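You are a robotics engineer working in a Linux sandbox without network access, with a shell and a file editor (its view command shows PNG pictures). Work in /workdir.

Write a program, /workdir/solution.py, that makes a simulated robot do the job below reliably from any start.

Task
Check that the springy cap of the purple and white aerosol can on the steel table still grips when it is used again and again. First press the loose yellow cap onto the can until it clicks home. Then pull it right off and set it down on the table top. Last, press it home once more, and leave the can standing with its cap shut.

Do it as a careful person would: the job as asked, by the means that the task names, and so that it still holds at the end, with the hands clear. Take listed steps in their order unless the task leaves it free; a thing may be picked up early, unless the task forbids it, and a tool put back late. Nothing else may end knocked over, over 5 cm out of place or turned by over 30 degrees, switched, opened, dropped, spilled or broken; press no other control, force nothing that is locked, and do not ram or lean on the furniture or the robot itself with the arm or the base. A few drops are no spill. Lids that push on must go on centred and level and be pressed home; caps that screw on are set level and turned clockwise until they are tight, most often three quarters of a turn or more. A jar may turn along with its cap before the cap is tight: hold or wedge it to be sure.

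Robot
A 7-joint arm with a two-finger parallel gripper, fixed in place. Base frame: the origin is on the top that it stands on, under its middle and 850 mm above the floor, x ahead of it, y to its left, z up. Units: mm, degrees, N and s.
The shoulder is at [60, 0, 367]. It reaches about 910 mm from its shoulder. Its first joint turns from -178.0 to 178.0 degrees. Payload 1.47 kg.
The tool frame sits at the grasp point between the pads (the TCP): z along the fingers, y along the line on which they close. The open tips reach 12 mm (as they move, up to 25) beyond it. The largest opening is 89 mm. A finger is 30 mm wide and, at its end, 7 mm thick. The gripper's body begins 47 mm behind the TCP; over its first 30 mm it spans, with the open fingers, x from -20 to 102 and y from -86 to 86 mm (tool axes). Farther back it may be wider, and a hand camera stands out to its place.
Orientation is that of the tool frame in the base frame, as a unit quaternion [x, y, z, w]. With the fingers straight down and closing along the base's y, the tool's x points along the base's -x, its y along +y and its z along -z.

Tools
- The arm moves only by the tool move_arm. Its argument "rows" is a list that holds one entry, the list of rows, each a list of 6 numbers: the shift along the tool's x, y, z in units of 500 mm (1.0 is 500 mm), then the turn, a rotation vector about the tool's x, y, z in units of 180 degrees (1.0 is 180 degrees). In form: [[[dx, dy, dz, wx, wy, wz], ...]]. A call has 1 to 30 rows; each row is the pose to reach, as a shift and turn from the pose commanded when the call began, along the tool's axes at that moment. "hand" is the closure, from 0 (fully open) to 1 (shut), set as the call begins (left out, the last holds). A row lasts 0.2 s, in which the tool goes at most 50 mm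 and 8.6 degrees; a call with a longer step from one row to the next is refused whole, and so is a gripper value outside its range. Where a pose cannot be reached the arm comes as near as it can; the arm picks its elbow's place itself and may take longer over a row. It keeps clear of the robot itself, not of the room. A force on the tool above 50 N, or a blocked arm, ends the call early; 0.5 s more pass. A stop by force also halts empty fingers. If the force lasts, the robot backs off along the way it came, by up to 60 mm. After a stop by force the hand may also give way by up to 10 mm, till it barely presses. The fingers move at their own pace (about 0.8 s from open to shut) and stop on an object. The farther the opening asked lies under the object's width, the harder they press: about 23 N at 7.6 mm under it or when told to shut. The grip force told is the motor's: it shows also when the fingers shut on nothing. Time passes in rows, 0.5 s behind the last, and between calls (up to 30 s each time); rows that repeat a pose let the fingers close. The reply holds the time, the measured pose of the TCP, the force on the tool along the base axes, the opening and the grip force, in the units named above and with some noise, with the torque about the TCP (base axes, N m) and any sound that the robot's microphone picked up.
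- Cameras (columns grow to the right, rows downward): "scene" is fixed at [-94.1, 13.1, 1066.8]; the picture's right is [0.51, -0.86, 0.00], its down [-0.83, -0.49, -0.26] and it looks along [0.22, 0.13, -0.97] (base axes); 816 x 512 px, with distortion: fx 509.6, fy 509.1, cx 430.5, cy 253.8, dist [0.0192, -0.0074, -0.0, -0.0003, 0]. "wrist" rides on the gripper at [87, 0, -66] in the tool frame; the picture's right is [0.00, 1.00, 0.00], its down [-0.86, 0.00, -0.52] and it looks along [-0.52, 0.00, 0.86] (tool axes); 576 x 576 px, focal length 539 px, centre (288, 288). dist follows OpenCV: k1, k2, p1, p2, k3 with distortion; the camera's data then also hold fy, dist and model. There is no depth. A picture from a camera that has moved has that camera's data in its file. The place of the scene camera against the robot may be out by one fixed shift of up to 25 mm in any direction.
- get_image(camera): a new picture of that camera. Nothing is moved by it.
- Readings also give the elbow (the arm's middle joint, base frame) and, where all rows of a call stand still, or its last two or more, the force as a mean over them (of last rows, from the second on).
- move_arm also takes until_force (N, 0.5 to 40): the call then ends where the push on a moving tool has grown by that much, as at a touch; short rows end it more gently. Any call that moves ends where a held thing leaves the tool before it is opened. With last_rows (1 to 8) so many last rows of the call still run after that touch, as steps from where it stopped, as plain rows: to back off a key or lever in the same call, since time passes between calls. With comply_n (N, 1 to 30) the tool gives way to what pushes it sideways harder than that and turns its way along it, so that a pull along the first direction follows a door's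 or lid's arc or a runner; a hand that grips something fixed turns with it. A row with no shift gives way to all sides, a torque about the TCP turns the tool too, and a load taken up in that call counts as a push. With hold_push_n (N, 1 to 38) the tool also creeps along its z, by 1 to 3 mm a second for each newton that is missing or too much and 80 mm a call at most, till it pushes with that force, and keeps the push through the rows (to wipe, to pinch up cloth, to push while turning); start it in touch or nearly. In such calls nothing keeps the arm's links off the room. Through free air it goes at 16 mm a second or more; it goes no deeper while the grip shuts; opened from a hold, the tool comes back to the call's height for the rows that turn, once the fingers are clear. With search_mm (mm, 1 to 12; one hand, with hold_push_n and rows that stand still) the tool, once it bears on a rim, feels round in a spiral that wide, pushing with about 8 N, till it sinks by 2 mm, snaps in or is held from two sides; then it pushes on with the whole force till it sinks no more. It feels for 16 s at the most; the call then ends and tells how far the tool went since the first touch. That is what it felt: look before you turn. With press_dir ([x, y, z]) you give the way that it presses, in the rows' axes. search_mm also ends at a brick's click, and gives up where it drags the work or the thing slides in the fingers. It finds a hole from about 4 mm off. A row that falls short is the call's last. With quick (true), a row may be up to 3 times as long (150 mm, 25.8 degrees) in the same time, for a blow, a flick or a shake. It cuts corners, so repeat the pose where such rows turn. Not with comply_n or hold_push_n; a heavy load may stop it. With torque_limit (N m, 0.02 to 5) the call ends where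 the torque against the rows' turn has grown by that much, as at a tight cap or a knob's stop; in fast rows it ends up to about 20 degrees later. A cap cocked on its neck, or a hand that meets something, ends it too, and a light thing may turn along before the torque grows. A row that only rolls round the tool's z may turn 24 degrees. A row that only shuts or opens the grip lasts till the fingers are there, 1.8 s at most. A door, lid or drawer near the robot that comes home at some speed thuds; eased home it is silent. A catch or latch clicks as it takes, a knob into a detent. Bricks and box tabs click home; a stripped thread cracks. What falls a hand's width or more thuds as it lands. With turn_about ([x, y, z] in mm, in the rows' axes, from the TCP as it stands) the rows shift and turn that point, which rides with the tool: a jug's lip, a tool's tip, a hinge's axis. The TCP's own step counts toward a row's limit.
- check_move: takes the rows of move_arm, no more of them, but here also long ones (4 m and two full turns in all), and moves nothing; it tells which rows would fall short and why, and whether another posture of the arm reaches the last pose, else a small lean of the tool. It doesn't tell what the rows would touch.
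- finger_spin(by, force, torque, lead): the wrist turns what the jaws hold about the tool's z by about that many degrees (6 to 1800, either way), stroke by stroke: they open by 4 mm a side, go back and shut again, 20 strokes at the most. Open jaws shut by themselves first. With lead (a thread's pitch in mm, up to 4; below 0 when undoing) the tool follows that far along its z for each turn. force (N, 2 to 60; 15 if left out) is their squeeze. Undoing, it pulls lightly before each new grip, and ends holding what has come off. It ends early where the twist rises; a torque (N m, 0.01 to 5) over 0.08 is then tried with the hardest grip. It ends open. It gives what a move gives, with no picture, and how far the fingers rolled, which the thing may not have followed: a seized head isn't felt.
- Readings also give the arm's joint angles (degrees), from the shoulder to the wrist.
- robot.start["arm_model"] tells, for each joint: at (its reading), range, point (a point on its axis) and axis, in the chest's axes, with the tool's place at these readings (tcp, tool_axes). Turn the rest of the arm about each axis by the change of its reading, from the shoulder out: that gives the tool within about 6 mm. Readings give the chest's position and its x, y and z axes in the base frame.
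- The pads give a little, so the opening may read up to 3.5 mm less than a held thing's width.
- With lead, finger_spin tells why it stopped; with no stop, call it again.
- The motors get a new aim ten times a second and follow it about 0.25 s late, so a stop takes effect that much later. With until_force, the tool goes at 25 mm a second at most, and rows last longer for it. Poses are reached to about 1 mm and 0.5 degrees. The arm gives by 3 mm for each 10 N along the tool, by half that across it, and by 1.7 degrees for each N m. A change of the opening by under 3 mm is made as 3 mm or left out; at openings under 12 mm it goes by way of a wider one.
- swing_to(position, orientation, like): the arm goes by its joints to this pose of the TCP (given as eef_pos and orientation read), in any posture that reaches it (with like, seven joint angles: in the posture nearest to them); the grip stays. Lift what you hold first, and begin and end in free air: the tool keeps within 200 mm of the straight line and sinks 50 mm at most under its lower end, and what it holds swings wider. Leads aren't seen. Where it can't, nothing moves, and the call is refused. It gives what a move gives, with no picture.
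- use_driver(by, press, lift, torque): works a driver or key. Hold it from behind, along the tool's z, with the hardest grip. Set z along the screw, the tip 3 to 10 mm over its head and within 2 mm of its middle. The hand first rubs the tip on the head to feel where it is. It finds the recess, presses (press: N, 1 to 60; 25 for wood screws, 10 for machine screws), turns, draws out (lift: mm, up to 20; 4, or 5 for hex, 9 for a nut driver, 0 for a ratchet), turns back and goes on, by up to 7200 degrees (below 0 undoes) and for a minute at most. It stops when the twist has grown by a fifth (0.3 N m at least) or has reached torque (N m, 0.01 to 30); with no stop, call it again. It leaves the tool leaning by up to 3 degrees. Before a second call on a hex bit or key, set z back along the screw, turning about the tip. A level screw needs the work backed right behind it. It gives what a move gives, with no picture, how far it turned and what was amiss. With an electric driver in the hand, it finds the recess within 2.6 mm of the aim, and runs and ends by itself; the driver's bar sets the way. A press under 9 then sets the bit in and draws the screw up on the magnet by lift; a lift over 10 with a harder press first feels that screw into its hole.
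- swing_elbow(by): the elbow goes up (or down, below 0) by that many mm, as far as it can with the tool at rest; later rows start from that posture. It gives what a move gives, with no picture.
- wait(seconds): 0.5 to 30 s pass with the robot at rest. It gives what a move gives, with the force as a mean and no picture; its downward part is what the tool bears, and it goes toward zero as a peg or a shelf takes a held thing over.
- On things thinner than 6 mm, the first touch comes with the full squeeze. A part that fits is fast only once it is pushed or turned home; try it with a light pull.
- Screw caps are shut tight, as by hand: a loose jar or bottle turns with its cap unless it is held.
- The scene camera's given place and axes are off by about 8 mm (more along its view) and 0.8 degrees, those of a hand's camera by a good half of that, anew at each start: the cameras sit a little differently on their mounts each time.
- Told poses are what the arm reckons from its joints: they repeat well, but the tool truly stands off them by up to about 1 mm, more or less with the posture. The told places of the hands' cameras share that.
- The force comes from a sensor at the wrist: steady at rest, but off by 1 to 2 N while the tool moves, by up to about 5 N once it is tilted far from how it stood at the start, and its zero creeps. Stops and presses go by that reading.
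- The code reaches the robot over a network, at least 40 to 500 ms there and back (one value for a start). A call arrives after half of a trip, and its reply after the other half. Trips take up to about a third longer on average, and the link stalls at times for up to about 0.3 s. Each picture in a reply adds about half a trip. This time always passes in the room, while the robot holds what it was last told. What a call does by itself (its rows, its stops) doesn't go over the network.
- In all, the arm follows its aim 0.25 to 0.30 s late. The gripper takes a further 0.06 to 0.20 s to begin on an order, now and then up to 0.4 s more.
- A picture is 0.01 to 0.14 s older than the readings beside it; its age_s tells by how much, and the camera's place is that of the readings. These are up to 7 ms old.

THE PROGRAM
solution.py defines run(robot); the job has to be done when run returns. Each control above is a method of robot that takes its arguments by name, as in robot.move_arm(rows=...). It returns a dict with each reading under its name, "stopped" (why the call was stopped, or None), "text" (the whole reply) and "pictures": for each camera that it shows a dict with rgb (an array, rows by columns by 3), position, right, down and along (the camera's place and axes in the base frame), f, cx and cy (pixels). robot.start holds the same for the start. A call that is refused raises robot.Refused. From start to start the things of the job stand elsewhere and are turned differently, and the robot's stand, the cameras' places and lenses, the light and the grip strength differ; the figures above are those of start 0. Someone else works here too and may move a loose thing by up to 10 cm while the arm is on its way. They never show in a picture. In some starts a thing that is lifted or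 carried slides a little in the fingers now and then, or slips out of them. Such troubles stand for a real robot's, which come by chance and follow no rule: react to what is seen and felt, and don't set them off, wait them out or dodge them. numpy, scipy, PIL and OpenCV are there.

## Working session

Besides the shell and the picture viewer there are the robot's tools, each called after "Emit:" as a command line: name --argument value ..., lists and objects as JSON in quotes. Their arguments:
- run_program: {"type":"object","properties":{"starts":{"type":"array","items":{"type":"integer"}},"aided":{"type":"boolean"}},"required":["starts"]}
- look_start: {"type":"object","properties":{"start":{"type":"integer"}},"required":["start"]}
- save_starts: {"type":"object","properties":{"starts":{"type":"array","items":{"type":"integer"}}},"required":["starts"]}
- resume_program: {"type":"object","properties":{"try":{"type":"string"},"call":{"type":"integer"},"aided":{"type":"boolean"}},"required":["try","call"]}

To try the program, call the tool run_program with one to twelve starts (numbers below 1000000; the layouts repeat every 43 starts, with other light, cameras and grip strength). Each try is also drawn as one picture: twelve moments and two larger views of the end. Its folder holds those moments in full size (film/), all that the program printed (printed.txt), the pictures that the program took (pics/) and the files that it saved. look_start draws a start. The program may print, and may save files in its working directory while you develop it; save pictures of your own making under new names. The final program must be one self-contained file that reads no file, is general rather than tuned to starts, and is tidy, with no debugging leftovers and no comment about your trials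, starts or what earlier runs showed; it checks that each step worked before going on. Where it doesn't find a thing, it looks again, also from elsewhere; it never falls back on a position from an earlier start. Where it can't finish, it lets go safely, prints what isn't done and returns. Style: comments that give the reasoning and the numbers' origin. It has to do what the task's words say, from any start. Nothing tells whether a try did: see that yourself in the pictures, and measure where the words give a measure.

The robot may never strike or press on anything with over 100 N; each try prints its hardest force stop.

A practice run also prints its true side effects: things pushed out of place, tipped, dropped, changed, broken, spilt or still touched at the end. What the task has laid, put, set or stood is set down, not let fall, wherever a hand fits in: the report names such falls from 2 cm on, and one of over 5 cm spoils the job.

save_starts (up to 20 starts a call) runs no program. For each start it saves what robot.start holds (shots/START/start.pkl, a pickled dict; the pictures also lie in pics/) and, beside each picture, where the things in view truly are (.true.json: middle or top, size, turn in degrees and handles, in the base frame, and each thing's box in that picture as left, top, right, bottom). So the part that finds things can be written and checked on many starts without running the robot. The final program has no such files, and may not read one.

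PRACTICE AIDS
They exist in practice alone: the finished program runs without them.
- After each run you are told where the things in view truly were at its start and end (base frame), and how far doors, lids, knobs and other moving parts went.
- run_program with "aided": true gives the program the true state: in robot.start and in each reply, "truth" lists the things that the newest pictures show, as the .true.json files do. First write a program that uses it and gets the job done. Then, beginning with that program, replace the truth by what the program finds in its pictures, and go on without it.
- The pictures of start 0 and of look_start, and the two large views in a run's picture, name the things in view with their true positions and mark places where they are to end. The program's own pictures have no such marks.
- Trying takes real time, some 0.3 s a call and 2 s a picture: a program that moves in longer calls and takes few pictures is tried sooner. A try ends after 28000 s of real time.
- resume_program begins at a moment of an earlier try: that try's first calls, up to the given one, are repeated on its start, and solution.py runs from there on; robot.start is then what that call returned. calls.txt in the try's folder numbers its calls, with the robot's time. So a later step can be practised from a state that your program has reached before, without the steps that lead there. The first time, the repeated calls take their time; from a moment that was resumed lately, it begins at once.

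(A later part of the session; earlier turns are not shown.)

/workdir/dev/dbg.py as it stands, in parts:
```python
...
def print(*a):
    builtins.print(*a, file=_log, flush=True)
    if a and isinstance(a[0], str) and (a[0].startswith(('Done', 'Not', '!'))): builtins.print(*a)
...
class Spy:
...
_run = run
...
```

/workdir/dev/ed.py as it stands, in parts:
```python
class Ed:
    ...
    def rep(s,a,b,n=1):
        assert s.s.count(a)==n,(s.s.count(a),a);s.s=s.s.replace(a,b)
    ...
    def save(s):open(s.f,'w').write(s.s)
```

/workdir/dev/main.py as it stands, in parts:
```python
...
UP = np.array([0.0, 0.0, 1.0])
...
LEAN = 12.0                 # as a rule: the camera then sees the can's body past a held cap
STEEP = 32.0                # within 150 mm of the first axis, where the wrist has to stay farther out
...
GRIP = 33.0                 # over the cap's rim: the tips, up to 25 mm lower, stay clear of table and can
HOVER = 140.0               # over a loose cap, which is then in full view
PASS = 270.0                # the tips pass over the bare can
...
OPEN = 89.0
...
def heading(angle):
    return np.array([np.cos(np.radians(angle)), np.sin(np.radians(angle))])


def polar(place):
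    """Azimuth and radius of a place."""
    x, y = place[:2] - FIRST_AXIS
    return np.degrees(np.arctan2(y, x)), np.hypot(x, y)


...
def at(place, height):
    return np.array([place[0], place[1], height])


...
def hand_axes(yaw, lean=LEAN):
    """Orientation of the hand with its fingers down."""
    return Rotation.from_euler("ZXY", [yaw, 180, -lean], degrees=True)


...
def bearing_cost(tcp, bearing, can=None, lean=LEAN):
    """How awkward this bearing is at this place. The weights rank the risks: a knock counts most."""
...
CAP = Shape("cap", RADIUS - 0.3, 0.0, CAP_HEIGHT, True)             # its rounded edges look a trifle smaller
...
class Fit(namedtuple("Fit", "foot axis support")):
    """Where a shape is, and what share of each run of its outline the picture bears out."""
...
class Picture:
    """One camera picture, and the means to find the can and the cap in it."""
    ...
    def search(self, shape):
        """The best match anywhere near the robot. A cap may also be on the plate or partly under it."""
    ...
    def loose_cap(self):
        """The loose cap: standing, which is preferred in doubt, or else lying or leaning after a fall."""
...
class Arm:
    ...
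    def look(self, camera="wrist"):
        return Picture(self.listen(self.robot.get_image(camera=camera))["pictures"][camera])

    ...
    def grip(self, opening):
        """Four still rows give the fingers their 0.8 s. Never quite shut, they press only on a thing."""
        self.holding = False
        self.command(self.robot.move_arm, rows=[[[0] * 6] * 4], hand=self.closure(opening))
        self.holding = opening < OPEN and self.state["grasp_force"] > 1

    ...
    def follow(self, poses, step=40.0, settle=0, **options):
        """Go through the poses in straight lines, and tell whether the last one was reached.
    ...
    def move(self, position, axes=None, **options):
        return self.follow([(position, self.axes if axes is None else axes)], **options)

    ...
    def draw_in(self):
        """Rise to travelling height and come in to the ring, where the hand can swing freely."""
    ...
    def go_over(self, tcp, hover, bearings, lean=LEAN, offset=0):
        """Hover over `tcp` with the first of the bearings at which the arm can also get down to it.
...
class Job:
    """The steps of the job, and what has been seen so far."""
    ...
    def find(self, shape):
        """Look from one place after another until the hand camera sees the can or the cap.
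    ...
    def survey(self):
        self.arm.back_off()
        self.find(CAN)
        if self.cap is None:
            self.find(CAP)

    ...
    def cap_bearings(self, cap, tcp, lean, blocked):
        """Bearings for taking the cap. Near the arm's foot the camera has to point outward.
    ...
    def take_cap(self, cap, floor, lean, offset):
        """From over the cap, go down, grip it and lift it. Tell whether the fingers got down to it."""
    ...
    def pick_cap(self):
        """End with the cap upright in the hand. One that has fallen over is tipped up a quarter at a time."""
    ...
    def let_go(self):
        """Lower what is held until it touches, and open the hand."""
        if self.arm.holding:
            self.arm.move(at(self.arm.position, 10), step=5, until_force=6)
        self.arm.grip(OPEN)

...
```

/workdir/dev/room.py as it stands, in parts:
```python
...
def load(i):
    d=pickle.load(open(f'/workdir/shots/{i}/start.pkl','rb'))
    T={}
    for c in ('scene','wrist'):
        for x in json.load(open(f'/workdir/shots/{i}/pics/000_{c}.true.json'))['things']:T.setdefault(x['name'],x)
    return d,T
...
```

View /workdir/runs/078_start12/film.png

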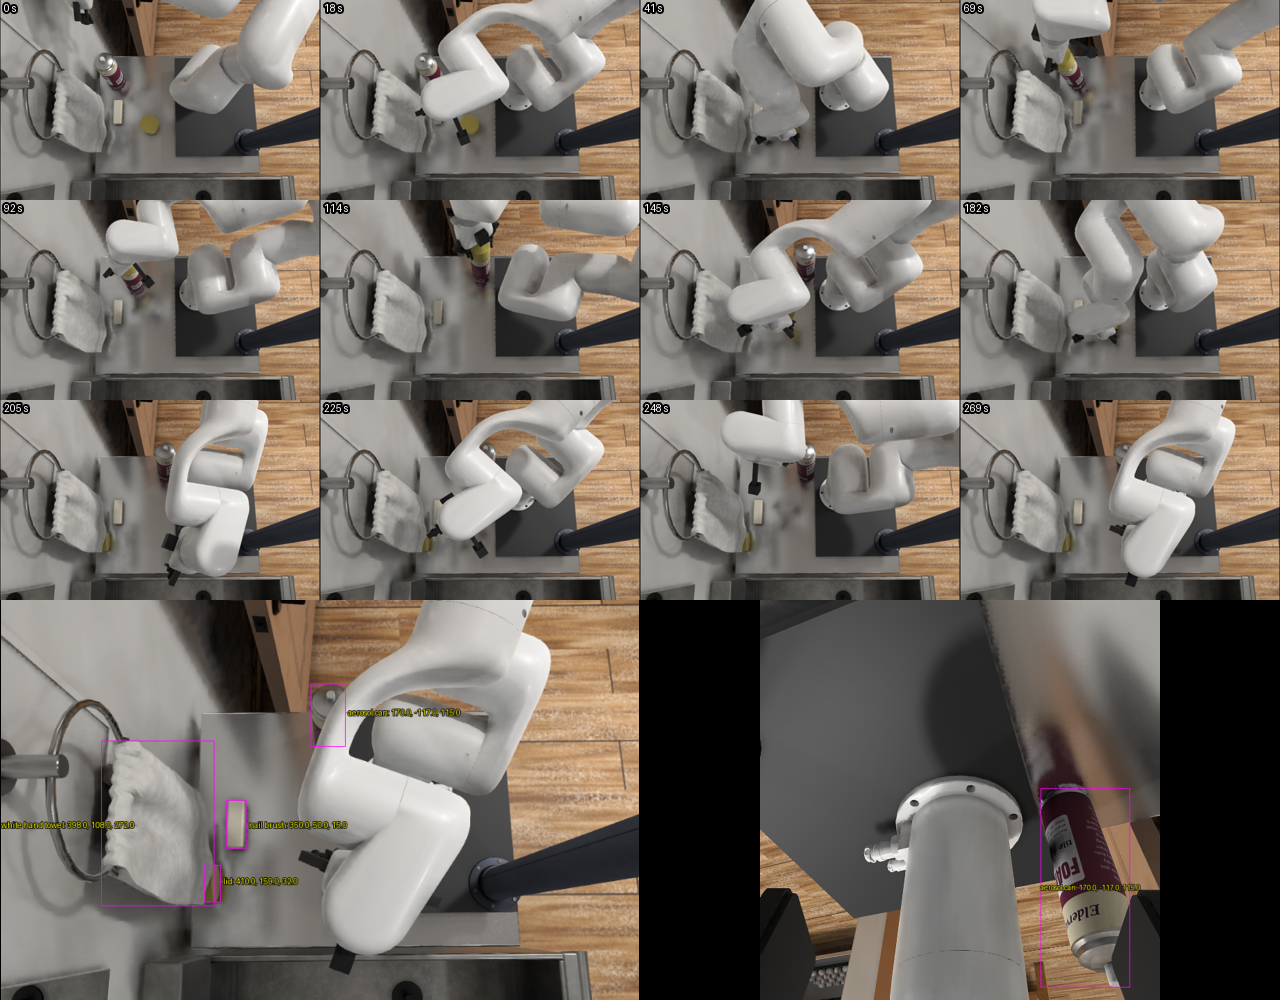

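```bash
cd /workdir/dev; ls ../runs/078_start12/pics/*_wrist.png | tail -18 | tr '\n' ' '; python3 - <<'EOF'
import json, glob, numpy as np
from PIL import Image
import main as m
np.set_printoptions(precision=1, suppress=True)
fs=sorted(glob.glob('/workdir/runs/078_start12/pics/*_wrist.png'))[-16:-4]
o=Image.new('RGB',(4*400,3*400))
for i,f in enumerate(fs):
    im=Image.open(f).convert('RGB'); o.paste(im.resize((400,400)),(400*(i%4),400*(i//4)))
    d=json.load(open(f[:-4]+'.json')); d['rgb']=np.array(im); p=m.Picture(d)
    print(f[-13:],p.eye,p.search(m.CAP),p.loose_cap())
o.save('v12.png')
for f in sorted(glob.glob('/workdir/runs/078_start12/pics/*_scene.png'))[-12:]:
    d=json.load(open(f[:-4]+'.json')); d['rgb']=np.array(Image.open(f).convert('RGB')); p=m.Picture(d)
    print(f[-13:],p.search(m.CAP))
EOF
```

```text
../runs/078_start12/pics/124_wrist.png ../runs/078_start12/pics/128_wrist.png ../runs/078_start12/pics/132_wrist.png ../runs/078_start12/pics/135_wrist.png ../runs/078_start12/pics/138_wrist.png ../runs/078_start12/pics/141_wrist.png ../runs/078_start12/pics/144_wrist.png ../runs/078_start12/pics/147_wrist.png ../runs/078_start12/pics/150_wrist.png ../runs/078_start12/pics/153_wrist.png ../runs/078_start12/pics/156_wrist.png ../runs/078_start12/pics/159_wrist.png ../runs/078_start12/pics/162_wrist.png ../runs/078_start12/pics/165_wrist.png ../runs/078_start12/pics/168_wrist.png ../runs/078_start12/pics/170_wrist.png ../runs/078_start12/pics/172_wrist.png ../runs/078_start12/pics/174_wrist.png 132_wrist.png [ 76.  236.6 366.9] (array([376., 164.,   0.]), np.float64(0.691717429086566)) None
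135_wrist.png [ 48.5 236.4 367. ] (array([376., 164.,   0.]), np.float64(0.6891444692388177)) None
138_wrist.png [  4.7 229.9 366.7] (array([372., 164.,   0.]), np.float64(0.6386337130330503)) None
141_wrist.png [ 99.3 233.  366.1] (array([376., 164.,   0.]), np.float64(0.6561160624958575)) None
144_wrist.png [296.9   6.5 367. ] (array([388., 148.,   0.]), np.float64(0.11100513488054276)) None
147_wrist.png [187.2 199.2 366.6] (array([392., 160.,   0.]), np.float64(0.5158479516966301)) None
150_wrist.png [276.4  97.5 366.3] (None, 0.0) None
153_wrist.png [255.4 134.5 366.6] (None, 0.0) None
156_wrist.png [220.3 174.1 366.8] (None, 0.0) None
159_wrist.png [292.3  47.5 366.3] (None, 0.0) None
162_wrist.png [292.4 -47.1 367. ] (None, 0.0) None
165_wrist.png [ 255.  -133.7  366.7] (None, 0.0) None
133_scene.png (array([396., 148.,   0.]), np.float64(0.3903678222210146))
136_scene.png (array([396., 148.,   0.]), np.float64(0.388010508636944))
139_scene.png (array([396., 148.,   0.]), np.float64(0.3939503041707212))
142_scene.png (array([396., 148.,   0.]), np.float64(0.4405601208563894))
145_scene.png (array([396., 148.,   0.]), np.float64(0.4518929746700451))
148_scene.png (array([388., 148.,   0.]), np.float64(0.26409324519336225))
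151_scene.png (array([396., 148.,   0.]), np.float64(0.4631931935204193))
154_scene.png (array([396., 148.,   0.]), np.float64(0.42745251511223614))
157_scene.png (array([396., 148.,   0.]), np.float64(0.44700421707239))
160_scene.png (array([396., 148.,   0.]), np.float64(0.48461944768205284))
163_scene.png (array([396., 148.,   0.]), np.float64(0.4350690500810742))
166_scene.png (array([396., 148.,   0.]), np.float64(0.4821027297526598))
```

View /workdir/dev/v12.png

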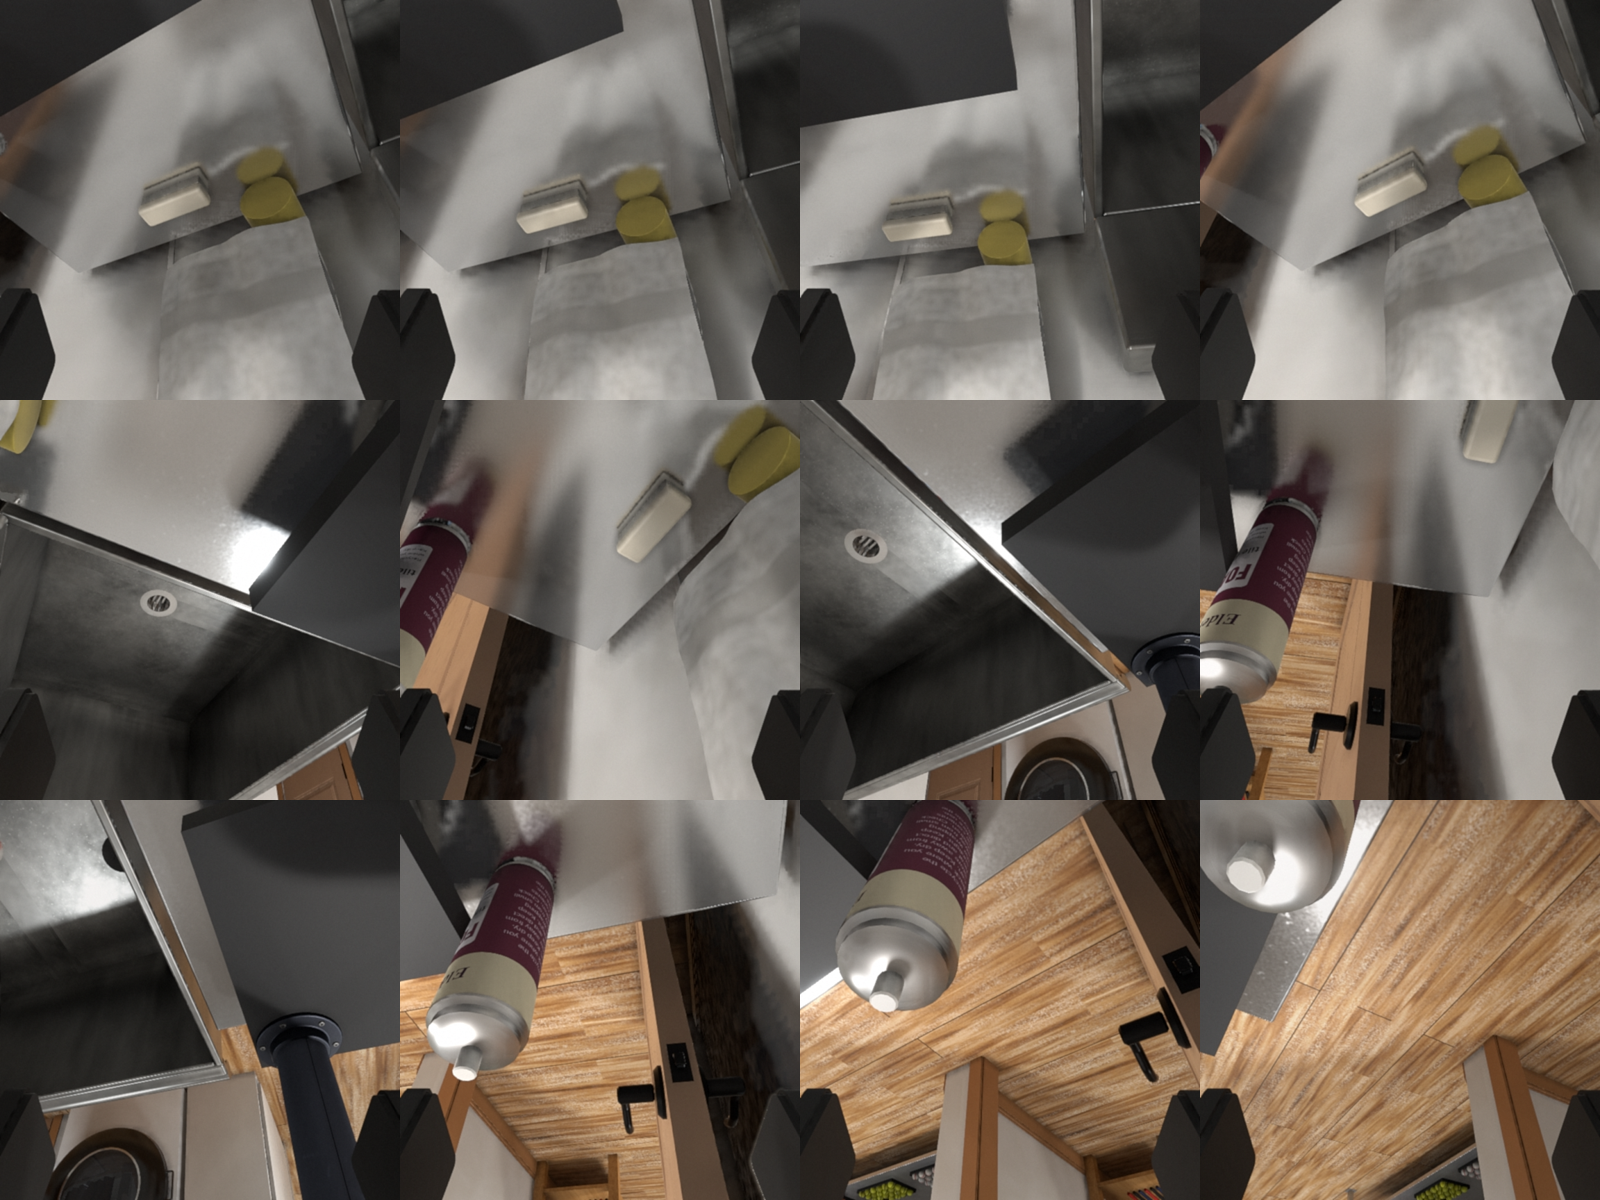

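```bash
cd /workdir/dev; cat ed.py; python3 - <<'EOF'
from ed import Ed
e=Ed()
e.rep('''# How far the hand leans toward its camera's side.
''','''# Radii from the first axis between which the hand has room.
NEAR = 150.0                # within it, the wrist has to stay farther out than the fingers
FAR = 340.0                 # beyond it, a wall or what hangs on it may be in the way

# How far the hand leans toward its camera's side.
''')
e.rep('''STEEP = 32.0                # within 150 mm of the first axis, where the wrist has to stay farther out
''','''STEEP = 32.0                # near the first axis: puts the wrist 130 mm farther out
''')
e.rep('''        The hand stops `offset` mm to its camera's side. Fails also where the cap is lost on the way.
        """
        held, azimuth = self.holding, polar(tcp)[0]
''','''        The hand stops `offset` mm to its camera's side. Far out it feels its way, and a touch rules
        that bearing out. Fails also where the cap is lost on the way.
        """
        held, (azimuth, radius) = self.holding, polar(tcp)
        care = {"until_force": 10} if radius > FAR else {}
''')
e.rep('''self.follow(way + [(at(over, hover), hand_axes(yaw))]):''','''self.follow(way + [(at(over, hover), hand_axes(yaw))], **care):''')
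e.rep('''        """Bearings for taking the cap. Near the arm's foot the camera has to point outward.

''','''        """Bearings for taking the cap. The camera has to point outward near the arm's foot, and far
        out it should point inward, which turns the hand's flat side to the wall.

''')
e.rep('''            awkward = (0, 70, 35)[abs(round(quarters))] + 1200 * (quarters - round(quarters)) ** 2
            return (bearing_cost(tcp, bearing, self.can, lean) + awkward * cap.lying
''','''            awkward = (0, 70, 35)[abs(round(quarters))] + 1200 * (quarters - round(quarters)) ** 2
            bulky = polar(tcp)[1] > FAR and abs(bearing) < 140
            return (bearing_cost(tcp, bearing, self.can, lean) + awkward * cap.lying + 250 * bulky
''')
e.rep('''            # Near the arm's foot the hand comes in aslant, from 45 mm outside. Under the overhang
            # it grips off centre, with its fingers' middle 26 mm from the plate: half their width and 11.
            lean, offset = (STEEP, 45) if polar(aim.middle)[1] < 150 else (LEAN, 0)
''','''            # Where room is short the hand comes in aslant, from 45 mm to the free side. Under the overhang
            # it grips off centre, with its fingers' middle 26 mm from the plate: half their width and 11.
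            radius = polar(aim.middle)[1]
            lean, offset = STEEP if radius < NEAR else LEAN, 0 if NEAR <= radius <= FAR else 45
''')
e.save()
EOF
grep -n "def take_cap" -A 24 main.py
```

```text
class Ed:
    def __init__(s,f='/workdir/dev/main.py'):s.f=f;s.s=open(f).read()
    def rep(s,a,b,n=1):
        assert s.s.count(a)==n,(s.s.count(a),a);s.s=s.s.replace(a,b)
    def cut(s,a,b,new):
        assert s.s.count(a)==1,(s.s.count(a),a)
        i=s.s.index(a);j=s.s.index(b,i);s.s=s.s[:i]+new+s.s[j:]
    def save(s):open(s.f,'w').write(s.s)
807:    def take_cap(self, cap, floor, lean, offset):
808-        """From over the cap, go down, grip it and lift it. Tell whether the fingers got down to it."""
809-        arm, axes = self.arm, hand_axes(self.arm.yaw, lean)
810-        by_ends = cap.lying and round((arm.yaw - cap.yaw) / 90) % 2
811-        # A lying cap is gripped 6 mm toward its rim, where the wall gives, and 6 mm higher, which
812-        # keeps the tips off the table when it is tipped. In other attitudes the pads take its top part.
813-        middle = cap.middle - 6 * cap.axis * (not by_ends)
814-        rise = 0 if cap.upright else 6 if abs(cap.axis[2]) < 0.3 and not by_ends else 18
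815-        tcp = at(middle if floor else clear_of_plate(middle, 26), floor + GRIP + rise)
816-        arm.move(at(tcp[:2] + 0.6 * offset * heading(arm.yaw), floor + 95), axes, settle=2)
817-        free = arm.force
818-        # In motion the force reads up to 2 N off; at rest 2 N more mean that a finger is on something.
819-        if not arm.move(tcp, axes, until_force=8, settle=2) or arm.force[2] - free[2] >= 2:
820-            return False
821-        arm.grip(FIRM if by_ends else LIGHT)        # end to end it measures only 60 mm
822-        clear = tcp if floor else tcp + at(clear_of_plate(middle) - middle[:2], 0)      # out from under the plate
823-        if arm.follow([(clear + 2 * UP, arm.axes), (clear + 45 * UP, arm.axes)], step=20) and arm.holding:
824-            self.rests = self.rests or resting_places(clear, self.can)
825-        else:
826-            self.let_go()
827-        return True
828-
829-    def grasp_cap(self):
830-        """Pick the cap up however it lies; return how it lay and how far the hand leaned."""
831-        arm, blocked = self.arm, []
```

```bash
cd /workdir/dev; python3 - <<'EOF'
from ed import Ed
e=Ed()
e.rep('''            lean, offset = STEEP if radius < NEAR else LEAN, 0 if NEAR <= radius <= FAR else 45
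''','''            lean = STEEP if radius < NEAR else LEAN
            offset = 0 if NEAR <= radius <= FAR else 45
''')
e.rep('''            elif not self.take_cap(cap, floor, lean, offset):
                blocked.append(arm.bearing)
                self.let_go()
            elif arm.holding:
                return cap, lean
            self.find(CAP)
''','''            else:
                entry = arm.position
                if not self.take_cap(cap, floor, lean, offset):
                    blocked.append(arm.bearing)
                if radius > FAR:
                    arm.move(entry, step=20)        # only the way it came down is known to be free
                if arm.holding:
                    return cap, lean
            self.find(CAP)
''')
e.save()
EOF
diff main_v7.py main.py; awk 'length>120' main.py
cat > probe83.py <<'EOF'


def run(robot):
    robot = Spy(robot)
    job = Job(robot)
    job.survey()
    arm = job.arm
    for aim in (Fit(np.array([381.4, 164.4, 32.0]), np.array([0.1, 0.995, 0]), None),
                Fit(np.array([397.4, 188.0, 60.0]), -UP, None), Fit(np.array([405.0, 100.0, 0.0]), UP, None)):
        tcp = at(aim.middle, GRIP)
        bearings = job.cap_bearings(aim, tcp, LEAN, [])
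        print('! bearings', bearings)
        ok = arm.go_over(tcp, PASS, bearings, LEAN, 45)
        print('! ok', ok, arm.bearing)
        if ok and arm.move(at(arm.position, HOVER), until_force=10):
            arm.look('scene'); arm.look()
            entry = arm.position
            print('! take', job.take_cap(aim, 0, LEAN, 45))
            arm.move(entry, step=20)
        arm.draw_in()
EOF
cd ..; cat dev/main.py dev/dbg.py dev/probe83.py > solution.py
```

```text
42a43,46
> # Radii from the first axis between which the hand has room.
> NEAR = 150.0                # within it, the wrist has to stay farther out than the fingers
> FAR = 340.0                 # beyond it, a wall or what hangs on it may be in the way
> 
45c49
< STEEP = 32.0                # within 150 mm of the first axis, where the wrist has to stay farther out
---
> STEEP = 32.0                # near the first axis: puts the wrist 130 mm farther out
682c686,687
<         The hand stops `offset` mm to its camera's side. Fails also where the cap is lost on the way.
---
>         The hand stops `offset` mm to its camera's side. Far out it feels its way, and a touch rules
>         that bearing out. Fails also where the cap is lost on the way.
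684c689,690
<         held, azimuth = self.holding, polar(tcp)[0]
---
>         held, (azimuth, radius) = self.holding, polar(tcp)
>         care = {"until_force": 10} if radius > FAR else {}
697c703
<                 if self.reaches(way + down) and self.follow(way + [(at(over, hover), hand_axes(yaw))]):
---
>                 if self.reaches(way + down) and self.follow(way + [(at(over, hover), hand_axes(yaw))], **care):
786c792,793
<         """Bearings for taking the cap. Near the arm's foot the camera has to point outward.
---
>         """Bearings for taking the cap. The camera has to point outward near the arm's foot, and far
>         out it should point inward, which turns the hand's flat side to the wall.
794c801,802
<             return (bearing_cost(tcp, bearing, self.can, lean) + awkward * cap.lying
---
>             bulky = polar(tcp)[1] > FAR and abs(bearing) < 140
>             return (bearing_cost(tcp, bearing, self.can, lean) + awkward * cap.lying + 250 * bulky
830c838
<             # Near the arm's foot the hand comes in aslant, from 45 mm outside. Under the overhang
---
>             # Where room is short the hand comes in aslant, from 45 mm to the free side. Under the overhang
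832c840,842
<             lean, offset = (STEEP, 45) if polar(aim.middle)[1] < 150 else (LEAN, 0)
---
>             radius = polar(aim.middle)[1]
>             lean = STEEP if radius < NEAR else LEAN
>             offset = 0 if NEAR <= radius <= FAR else 45
847,851c857,864
<             elif not self.take_cap(cap, floor, lean, offset):
<                 blocked.append(arm.bearing)
<                 self.let_go()
<             elif arm.holding:
<                 return cap, lean
---
>             else:
>                 entry = arm.position
>                 if not self.take_cap(cap, floor, lean, offset):
>                     blocked.append(arm.bearing)
>                 if radius > FAR:
>                     arm.move(entry, step=20)        # only the way it came down is known to be free
>                 if arm.holding:
>                     return cap, lean
```

Emit:
run_program --starts '[83]' --aided true

```text
start 83: the program ran to its end; ended at 112 s after 54 calls; force stops 0; side effects: none; picture: runs/091_start83/film.png
truly, at the start (base frame, mm): aerosol can middle [344.0, -89.0, 115.0], turned -112.0 degrees; white hand towel middle [398.0, 108.0, 272.0], its own corners [[397.0, 198.0, 73.0], [406.0, 13.0, 75.0], [408.0, 10.0, 107.0], [407.0, 198.0, 107.0]], 5% lying open; lever of the door to the golf den middle [296.0, -405.0, 92.0], turned to -0.0 degrees (shut 0.0, open 40.0)
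truly, at the end (base frame, mm): aerosol can middle [344.0, -89.0, 115.0], turned -112.0 degrees; white hand towel middle [397.0, 105.0, 276.0], its own corners [[410.0, 168.0, 80.0], [407.0, 6.0, 146.0], [390.0, 37.0, 120.0], [415.0, 192.0, 101.0]], 10% lying open; lid middle [230.0, 100.0, 30.0], turned -90.0 degrees; nail brush middle [350.0, 50.0, 15.0], turned -90.0 degrees
truly, parts that move: lever of the door to the golf den turns from 0 (shut) to 40 (open) degrees: -0 at the start, -0 to -0 on the way, -0 at the end
! bearings [-140, 145, 165]
! ok True 140.5173605211317
! take True
! bearings [175, -175, 155, -155]
! ok True 174.40730702519716
! take True
! bearings [180, -180, 160, -160]
! ok True 180.01604088871272
! take True
```

```bash
cd /workdir; cut -c1-200 runs/091_start83/log.txt
```

```text
1 survey/find PIC scene [('aer', [344.0, -89.0, 115.0], 0)]
2 t2 survey/find/draw_in [ 220.8 -177.   319.9] F [ 0.4 -0.2  0.4] w 88.8 g 0.0   
3 t4 survey/find/swing_to [ 172.2 -183.2  320. ] F [0.4 0.1 0.2] w 88.8 g 0.0 [-90 -56  14 158  23  82  62]  
4 survey/find/note PIC wrist [('aer', [344.0, -89.0, 115.0], 0), ('lid', [230.0, 100.0, 30.0], 0)]
     can [337.3 -94.7   4.4] [0.2 0.3] sup [1.  0.6 0.8 0.7 1.  1.  0.6 0.9]
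     seated None
5 survey/find PIC scene [('aer', [344.0, -89.0, 115.0], 0), ('lid', [230.0, 100.0, 30.0], 0)]
6 t7 survey/find/swing_to [  33.7 -121.8  479.9] F [ 0.3 -0.1 -0.1] w 88.8 g 0.0 [-99 -55  -2 131  -1 116   2]  
7 t9 survey/find/swing_to [  34.  -122.5  695.3] F [ 0.1  0.3 -0.2] w 88.8 g 0.1 [-97 -26  -2  70   0 148   3]  
8 t12 survey/find/swing_to [184.6   0.1 694.6] F [0.3 0.  0. ] w 88.8 g 0.0 [  0 -26   0  71   0 148   0]  
9 t14 survey/find/swing_to [184.9  -0.1 480.1] F [0.5 0.  0.1] w 88.8 g 0.0 [  0 -55   0 131   0 116   0]  
10 t16 survey/find/swing_to [269.9 -44.7 319.2] F [0.1 0.1 0.2] w 88.8 g 0.1 [-10 -55 -12 160   2  76  85]  
11 survey/find/note PIC wrist [('aer', [344.0, -89.0, 115.0], 0), ('lid', [230.0, 100.0, 30.0], 0)]
     can None
     cap [229.3  92.5   2.7] [ 0. -0.] sup [0.1 1.  1.  1. ]
! bearings [-140, 145, 165]
12 t18 go_over/swing_to [267.  124.7 319.9] F [ 0.3  0.1 -0.2] w 88.8 g 0.2 [ 24 -58   0 163   9  67 129]  
14 t23 go_over [356.4 147.2 319. ] F [-2.1 -0.4 -0.1] w 88.8 g 0.1 [ 22 -34  -1 152  10  54 125] stopped in row 4: the force on the tool changed by as much as wa 
15 t25 go_over/draw_in [275.6 107.  321.8] F [ 0.2 -0.2 -0.4] w 88.8 g 0.0 [ 20 -57  -2 162   9  68 125]  
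16 t31 go_over/swing_to [269.1 125.2 320. ] F [ 0.4 -0.1  0. ] w 88.8 g 0.1 [  39  -58   -1  164  -10   66 -134]  
18 t38 go_over [338.8 196.8 270.2] F [0.  0.  0.1] w 88.8 g 0.0 [  39  -28    0  155  -12   44 -128]  
! ok True 140.5173605211317
19 t43  [339.4 197.6 139.5] F [ 0.2  0.2 -0.2] w 88.8 g 0.1   
20  PIC scene [('aer', [344.0, -89.0, 115.0], 0), ('lid', [230.0, 100.0, 30.0], 0)]
21  PIC wrist [('aer', [344.0, -89.0, 115.0], 0), ('lid', [230.0, 100.0, 30.0], 0)]
22 t45 take_cap [358.1 196.4  95.5] F [ 0.1  0.1 -0.3] w 88.8 g 0.1   
23 t48 take_cap [384.2 194.1  51. ] F [-0.   0.2 -0.1] w 88.8 g 0.0   
24 t50 take_cap/grip [384.1 194.1  51. ] F [-0.   0.1 -0. ] w 54.8 g 0.0   
25 t52 take_cap [384.3 194.5  96. ] F [-0.1  0.1 -0.4] w 54.8 g 0.1   
26 t54 take_cap/let_go/grip [384.4 194.5  96. ] F [ 0.   0.  -0.3] w 88.8 g 0.1   
! take True
27 t55  [339.  197.6 139.3] F [ 0.   0.1 -0.1] w 88.8 g 0.0   
28 t57 draw_in [257.9 140.2 319.6] F [ 0.2  0.2 -0.1] w 88.8 g 0.0   
! bearings [175, -175, 155, -155]
29 t59 go_over/swing_to [277.9 121.8 319.8] F [ 0.   0.1 -0.2] w 88.8 g 0.1 [  53  -63  -19  164  -22   67 -155]  
31 t65 go_over [356.9 168.5 270.5] F [ 0.2 -0.1  0.1] w 88.8 g 0.0 [  58  -33  -28  157  -25   43 -155]  
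! ok True 174.40730702519716
32 t71  [357.1 169.1 139.6] F [-0.1  0.2 -0.1] w 88.8 g 0.0   
33  PIC scene [('aer', [344.0, -89.0, 115.0], 0), ('lid', [230.0, 100.0, 30.0], 0)]
34  PIC wrist [('aer', [344.0, -89.0, 115.0], 0), ('lid', [230.0, 100.0, 30.0], 0)]
35 t73 take_cap [372.3 177.   95.2] F [ 0.2  0.3 -0. ] w 88.8 g 0.1   
36 t76 take_cap [397.  188.   50.6] F [-0.2  0.2  0.1] w 88.8 g 0.0   
37 t78 take_cap/grip [397.  188.   50.6] F [-0.1  0.1 -0.1] w 58.8 g 0.0   
38 t79 take_cap [397.  187.2  96.5] F [-0.2 -0.3 -0.4] w 58.8 g 0.0   
39 t81 take_cap/let_go/grip [397.4 187.5  96. ] F [ 0.   0.  -0.3] w 88.8 g 0.0   
! take True
40 t83  [357.1 169.3 139.5] F [ 0.  -0.1 -0.2] w 88.8 g 0.1   
41 t85 draw_in [278.2 124.1 320.6] F [ 0.4  0.2 -0.1] w 88.8 g 0.1   
! bearings [180, -180, 160, -160]
42 t86 go_over/swing_to [300.   70.2 320.1] F [ 0.1 -0.1 -0.2] w 88.8 g 0.0 [  47  -66  -25  163  -28   70 -155]  
44 t91 go_over [362.1  86.6 270.4] F [ 0.4 -0.1  0.1] w 88.8 g 0.1 [  50  -44  -35  161  -34   50 -154]  
! ok True 180.01604088871272
45 t97  [362.2  87.  139.5] F [0.1 0.  0.1] w 88.8 g 0.2   
46  PIC scene [('aer', [344.0, -89.0, 115.0], 0), ('lid', [230.0, 100.0, 30.0], 0)]
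47  PIC wrist [('aer', [344.0, -89.0, 115.0], 0), ('lid', [230.0, 100.0, 30.0], 0)]
48 t100 take_cap [379.6  92.6  95.3] F [ 0.2 -0.  -0.6] w 88.8 g 0.0   
49 t103 take_cap [403.3 100.2  32.6] F [-0.4 -0.1  0.4] w 88.8 g 0.0   
50 t106 take_cap/grip [402.9 100.7  32.2] F [-0.3 -0.2  0.4] w 58.8 g 0.1   
51 t107 take_cap [405.9 100.3  78.5] F [-2.4 -0.1 -1.3] w 58.8 g 0.2   
52 t109 take_cap/let_go/grip [406.3 100.3  78.4] F [-2.4  0.1 -1.3] w 88.8 g 0.0   
! take True
53 t110  [362.9  86.4 139.8] F [-0.1  0.  -0.8] w 88.8 g 0.0   
54 t112 draw_in [301.1  68.2 320. ] F [ 0.3 -0.1 -0.3] w 88.8 g 0.1   
```

View /workdir/runs/091_start83/film.png

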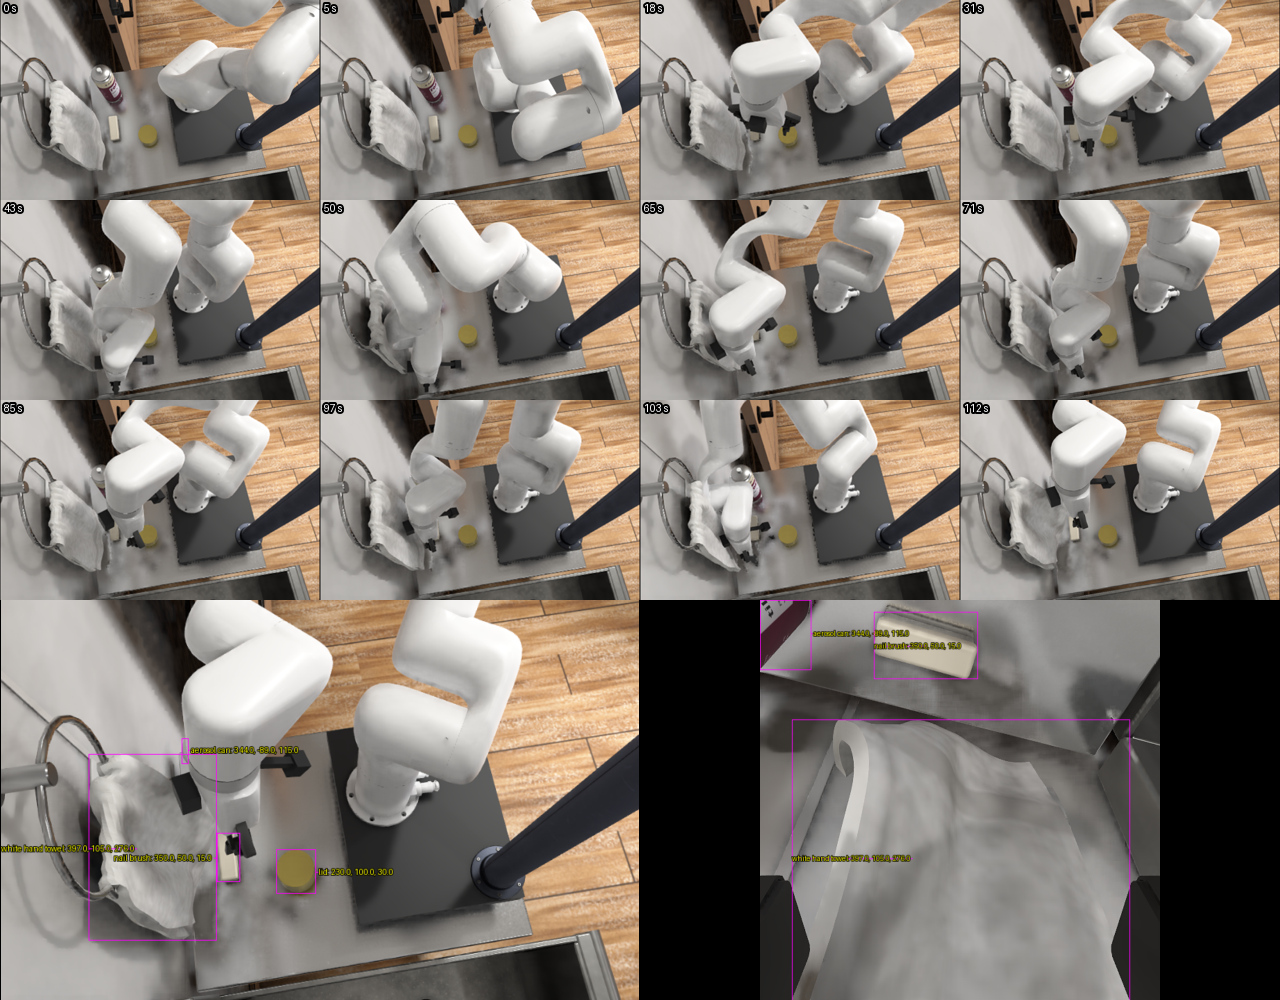

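```bash
cd /workdir/dev; python3 - <<'EOF'
from ed import Ed
e=Ed()
e.rep('''    A radius of 190 mm or more is within easy reach.
''','''    A radius of 190 mm or more is within easy reach, and up to 30 mm short of FAR the hand has room.
''')
e.rep('''FIRST_AXIS + max(radius, 190) * heading(each))''','''FIRST_AXIS + np.clip(radius, 190, FAR - 30) * heading(each))''')
e.save()
EOF
cat > probe83.py <<'EOF'


def run(robot):
    robot = Spy(robot)
    job = Job(robot)
    job.survey()
    job.pick_cap()
    arm = job.arm
    tcp = at((388, 200), GRIP)
    print('! over', arm.go_over(tcp, PASS, [175, -175, 155], LEAN, 45))
    arm.move(at(arm.position, 110), until_force=10)
    entry = at(arm.position, 140)
    arm.move(at(tcp, 70), until_force=10)
    arm.move(at(tcp, 20), step=5, until_force=4)
    arm.grip(OPEN)
    arm.move(at(arm.position, 95)); arm.move(entry)
    arm.draw_in()
    print('! placed')
    robot.start = dict(robot.start, **{k: v for k, v in arm.state.items() if k in ('eef_pos', 'orientation', 'joint angles')})
    _run(robot)
EOF
cd ..; cat dev/main.py dev/dbg.py dev/probe83.py > solution.py
```

```text
(no output)
```

Emit:
run_program --starts '[40,12]' --aided true

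```text
start 40: the program ran to its end; ended at 396 s after 154 calls; force stops 0; side effects: none; picture: runs/092_start40/film.png
truly, at the start (base frame, mm): aerosol can middle [344.0, -89.0, 115.0], turned -112.0 degrees; white hand towel middle [398.0, 107.0, 272.0], its own corners [[397.0, 198.0, 73.0], [406.0, 13.0, 75.0], [408.0, 10.0, 107.0], [407.0, 198.0, 107.0]], 5% lying open; lid middle [230.0, 100.0, 30.0], turned -90.0 degrees
truly, at the end (base frame, mm): aerosol can middle [344.0, -89.0, 115.0], turned -112.0 degrees; white hand towel middle [398.0, 112.0, 272.0], its own corners [[402.0, 205.0, 72.0], [408.0, 18.0, 73.0], [410.0, 17.0, 107.0], [410.0, 208.0, 112.0]], 5% lying open; lid middle [391.0, 237.0, 32.0], turned -143.0 degrees; nail brush middle [350.0, 50.0, 15.0], turned -90.0 degrees
truly, parts that move: cold lever of the sink tap turns from 0 (shut) to 80 (open) degrees: 0 at the start, 0 to 0 on the way, 0 at the end
! over False
! placed
Not done: press the cap home; pull the cap off; set the cap down; press the cap home again; leave the can shut in its place (the cap could not be picked up).

start 12: the program ran to its end; ended at 272 s after 131 calls; force stops 0; side effects: none; picture: runs/092_start12/film.png
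truly, at the start (base frame, mm): aerosol can middle [366.0, -81.0, 115.0], turned 130.0 degrees; white hand towel middle [398.0, 108.0, 272.0], its own corners [[397.0, 198.0, 73.0], [406.0, 13.0, 75.0], [408.0, 10.0, 107.0], [407.0, 198.0, 107.0]], 5% lying open; lever of the door to the golf den middle [296.0, -405.0, 92.0], turned to -0.0 degrees (shut 0.0, open 40.0); nail brush middle [350.0, 50.0, 15.0], turned -90.0 degrees
truly, at the end (base frame, mm): aerosol can middle [364.0, -80.0, 115.0], turned 130.0 degrees; lid middle [364.0, -80.0, 230.0], turned 34.0 degrees; white hand towel middle [398.0, 108.0, 272.0], its own corners [[393.0, 200.0, 73.0], [405.0, 13.0, 75.0], [407.0, 10.0, 106.0], [407.0, 199.0, 107.0]], 5% lying open; nail brush middle [350.0, 50.0, 15.0], turned -90.0 degrees
truly, parts that move: lever of the door to the golf den turns from 0 (shut) to 40 (open) degrees: -0 at the start, -0 to -0 on the way, -0 at the end
! over True
! placed
Done: the cap clicked home, came off, was set down and clicked home again.
```

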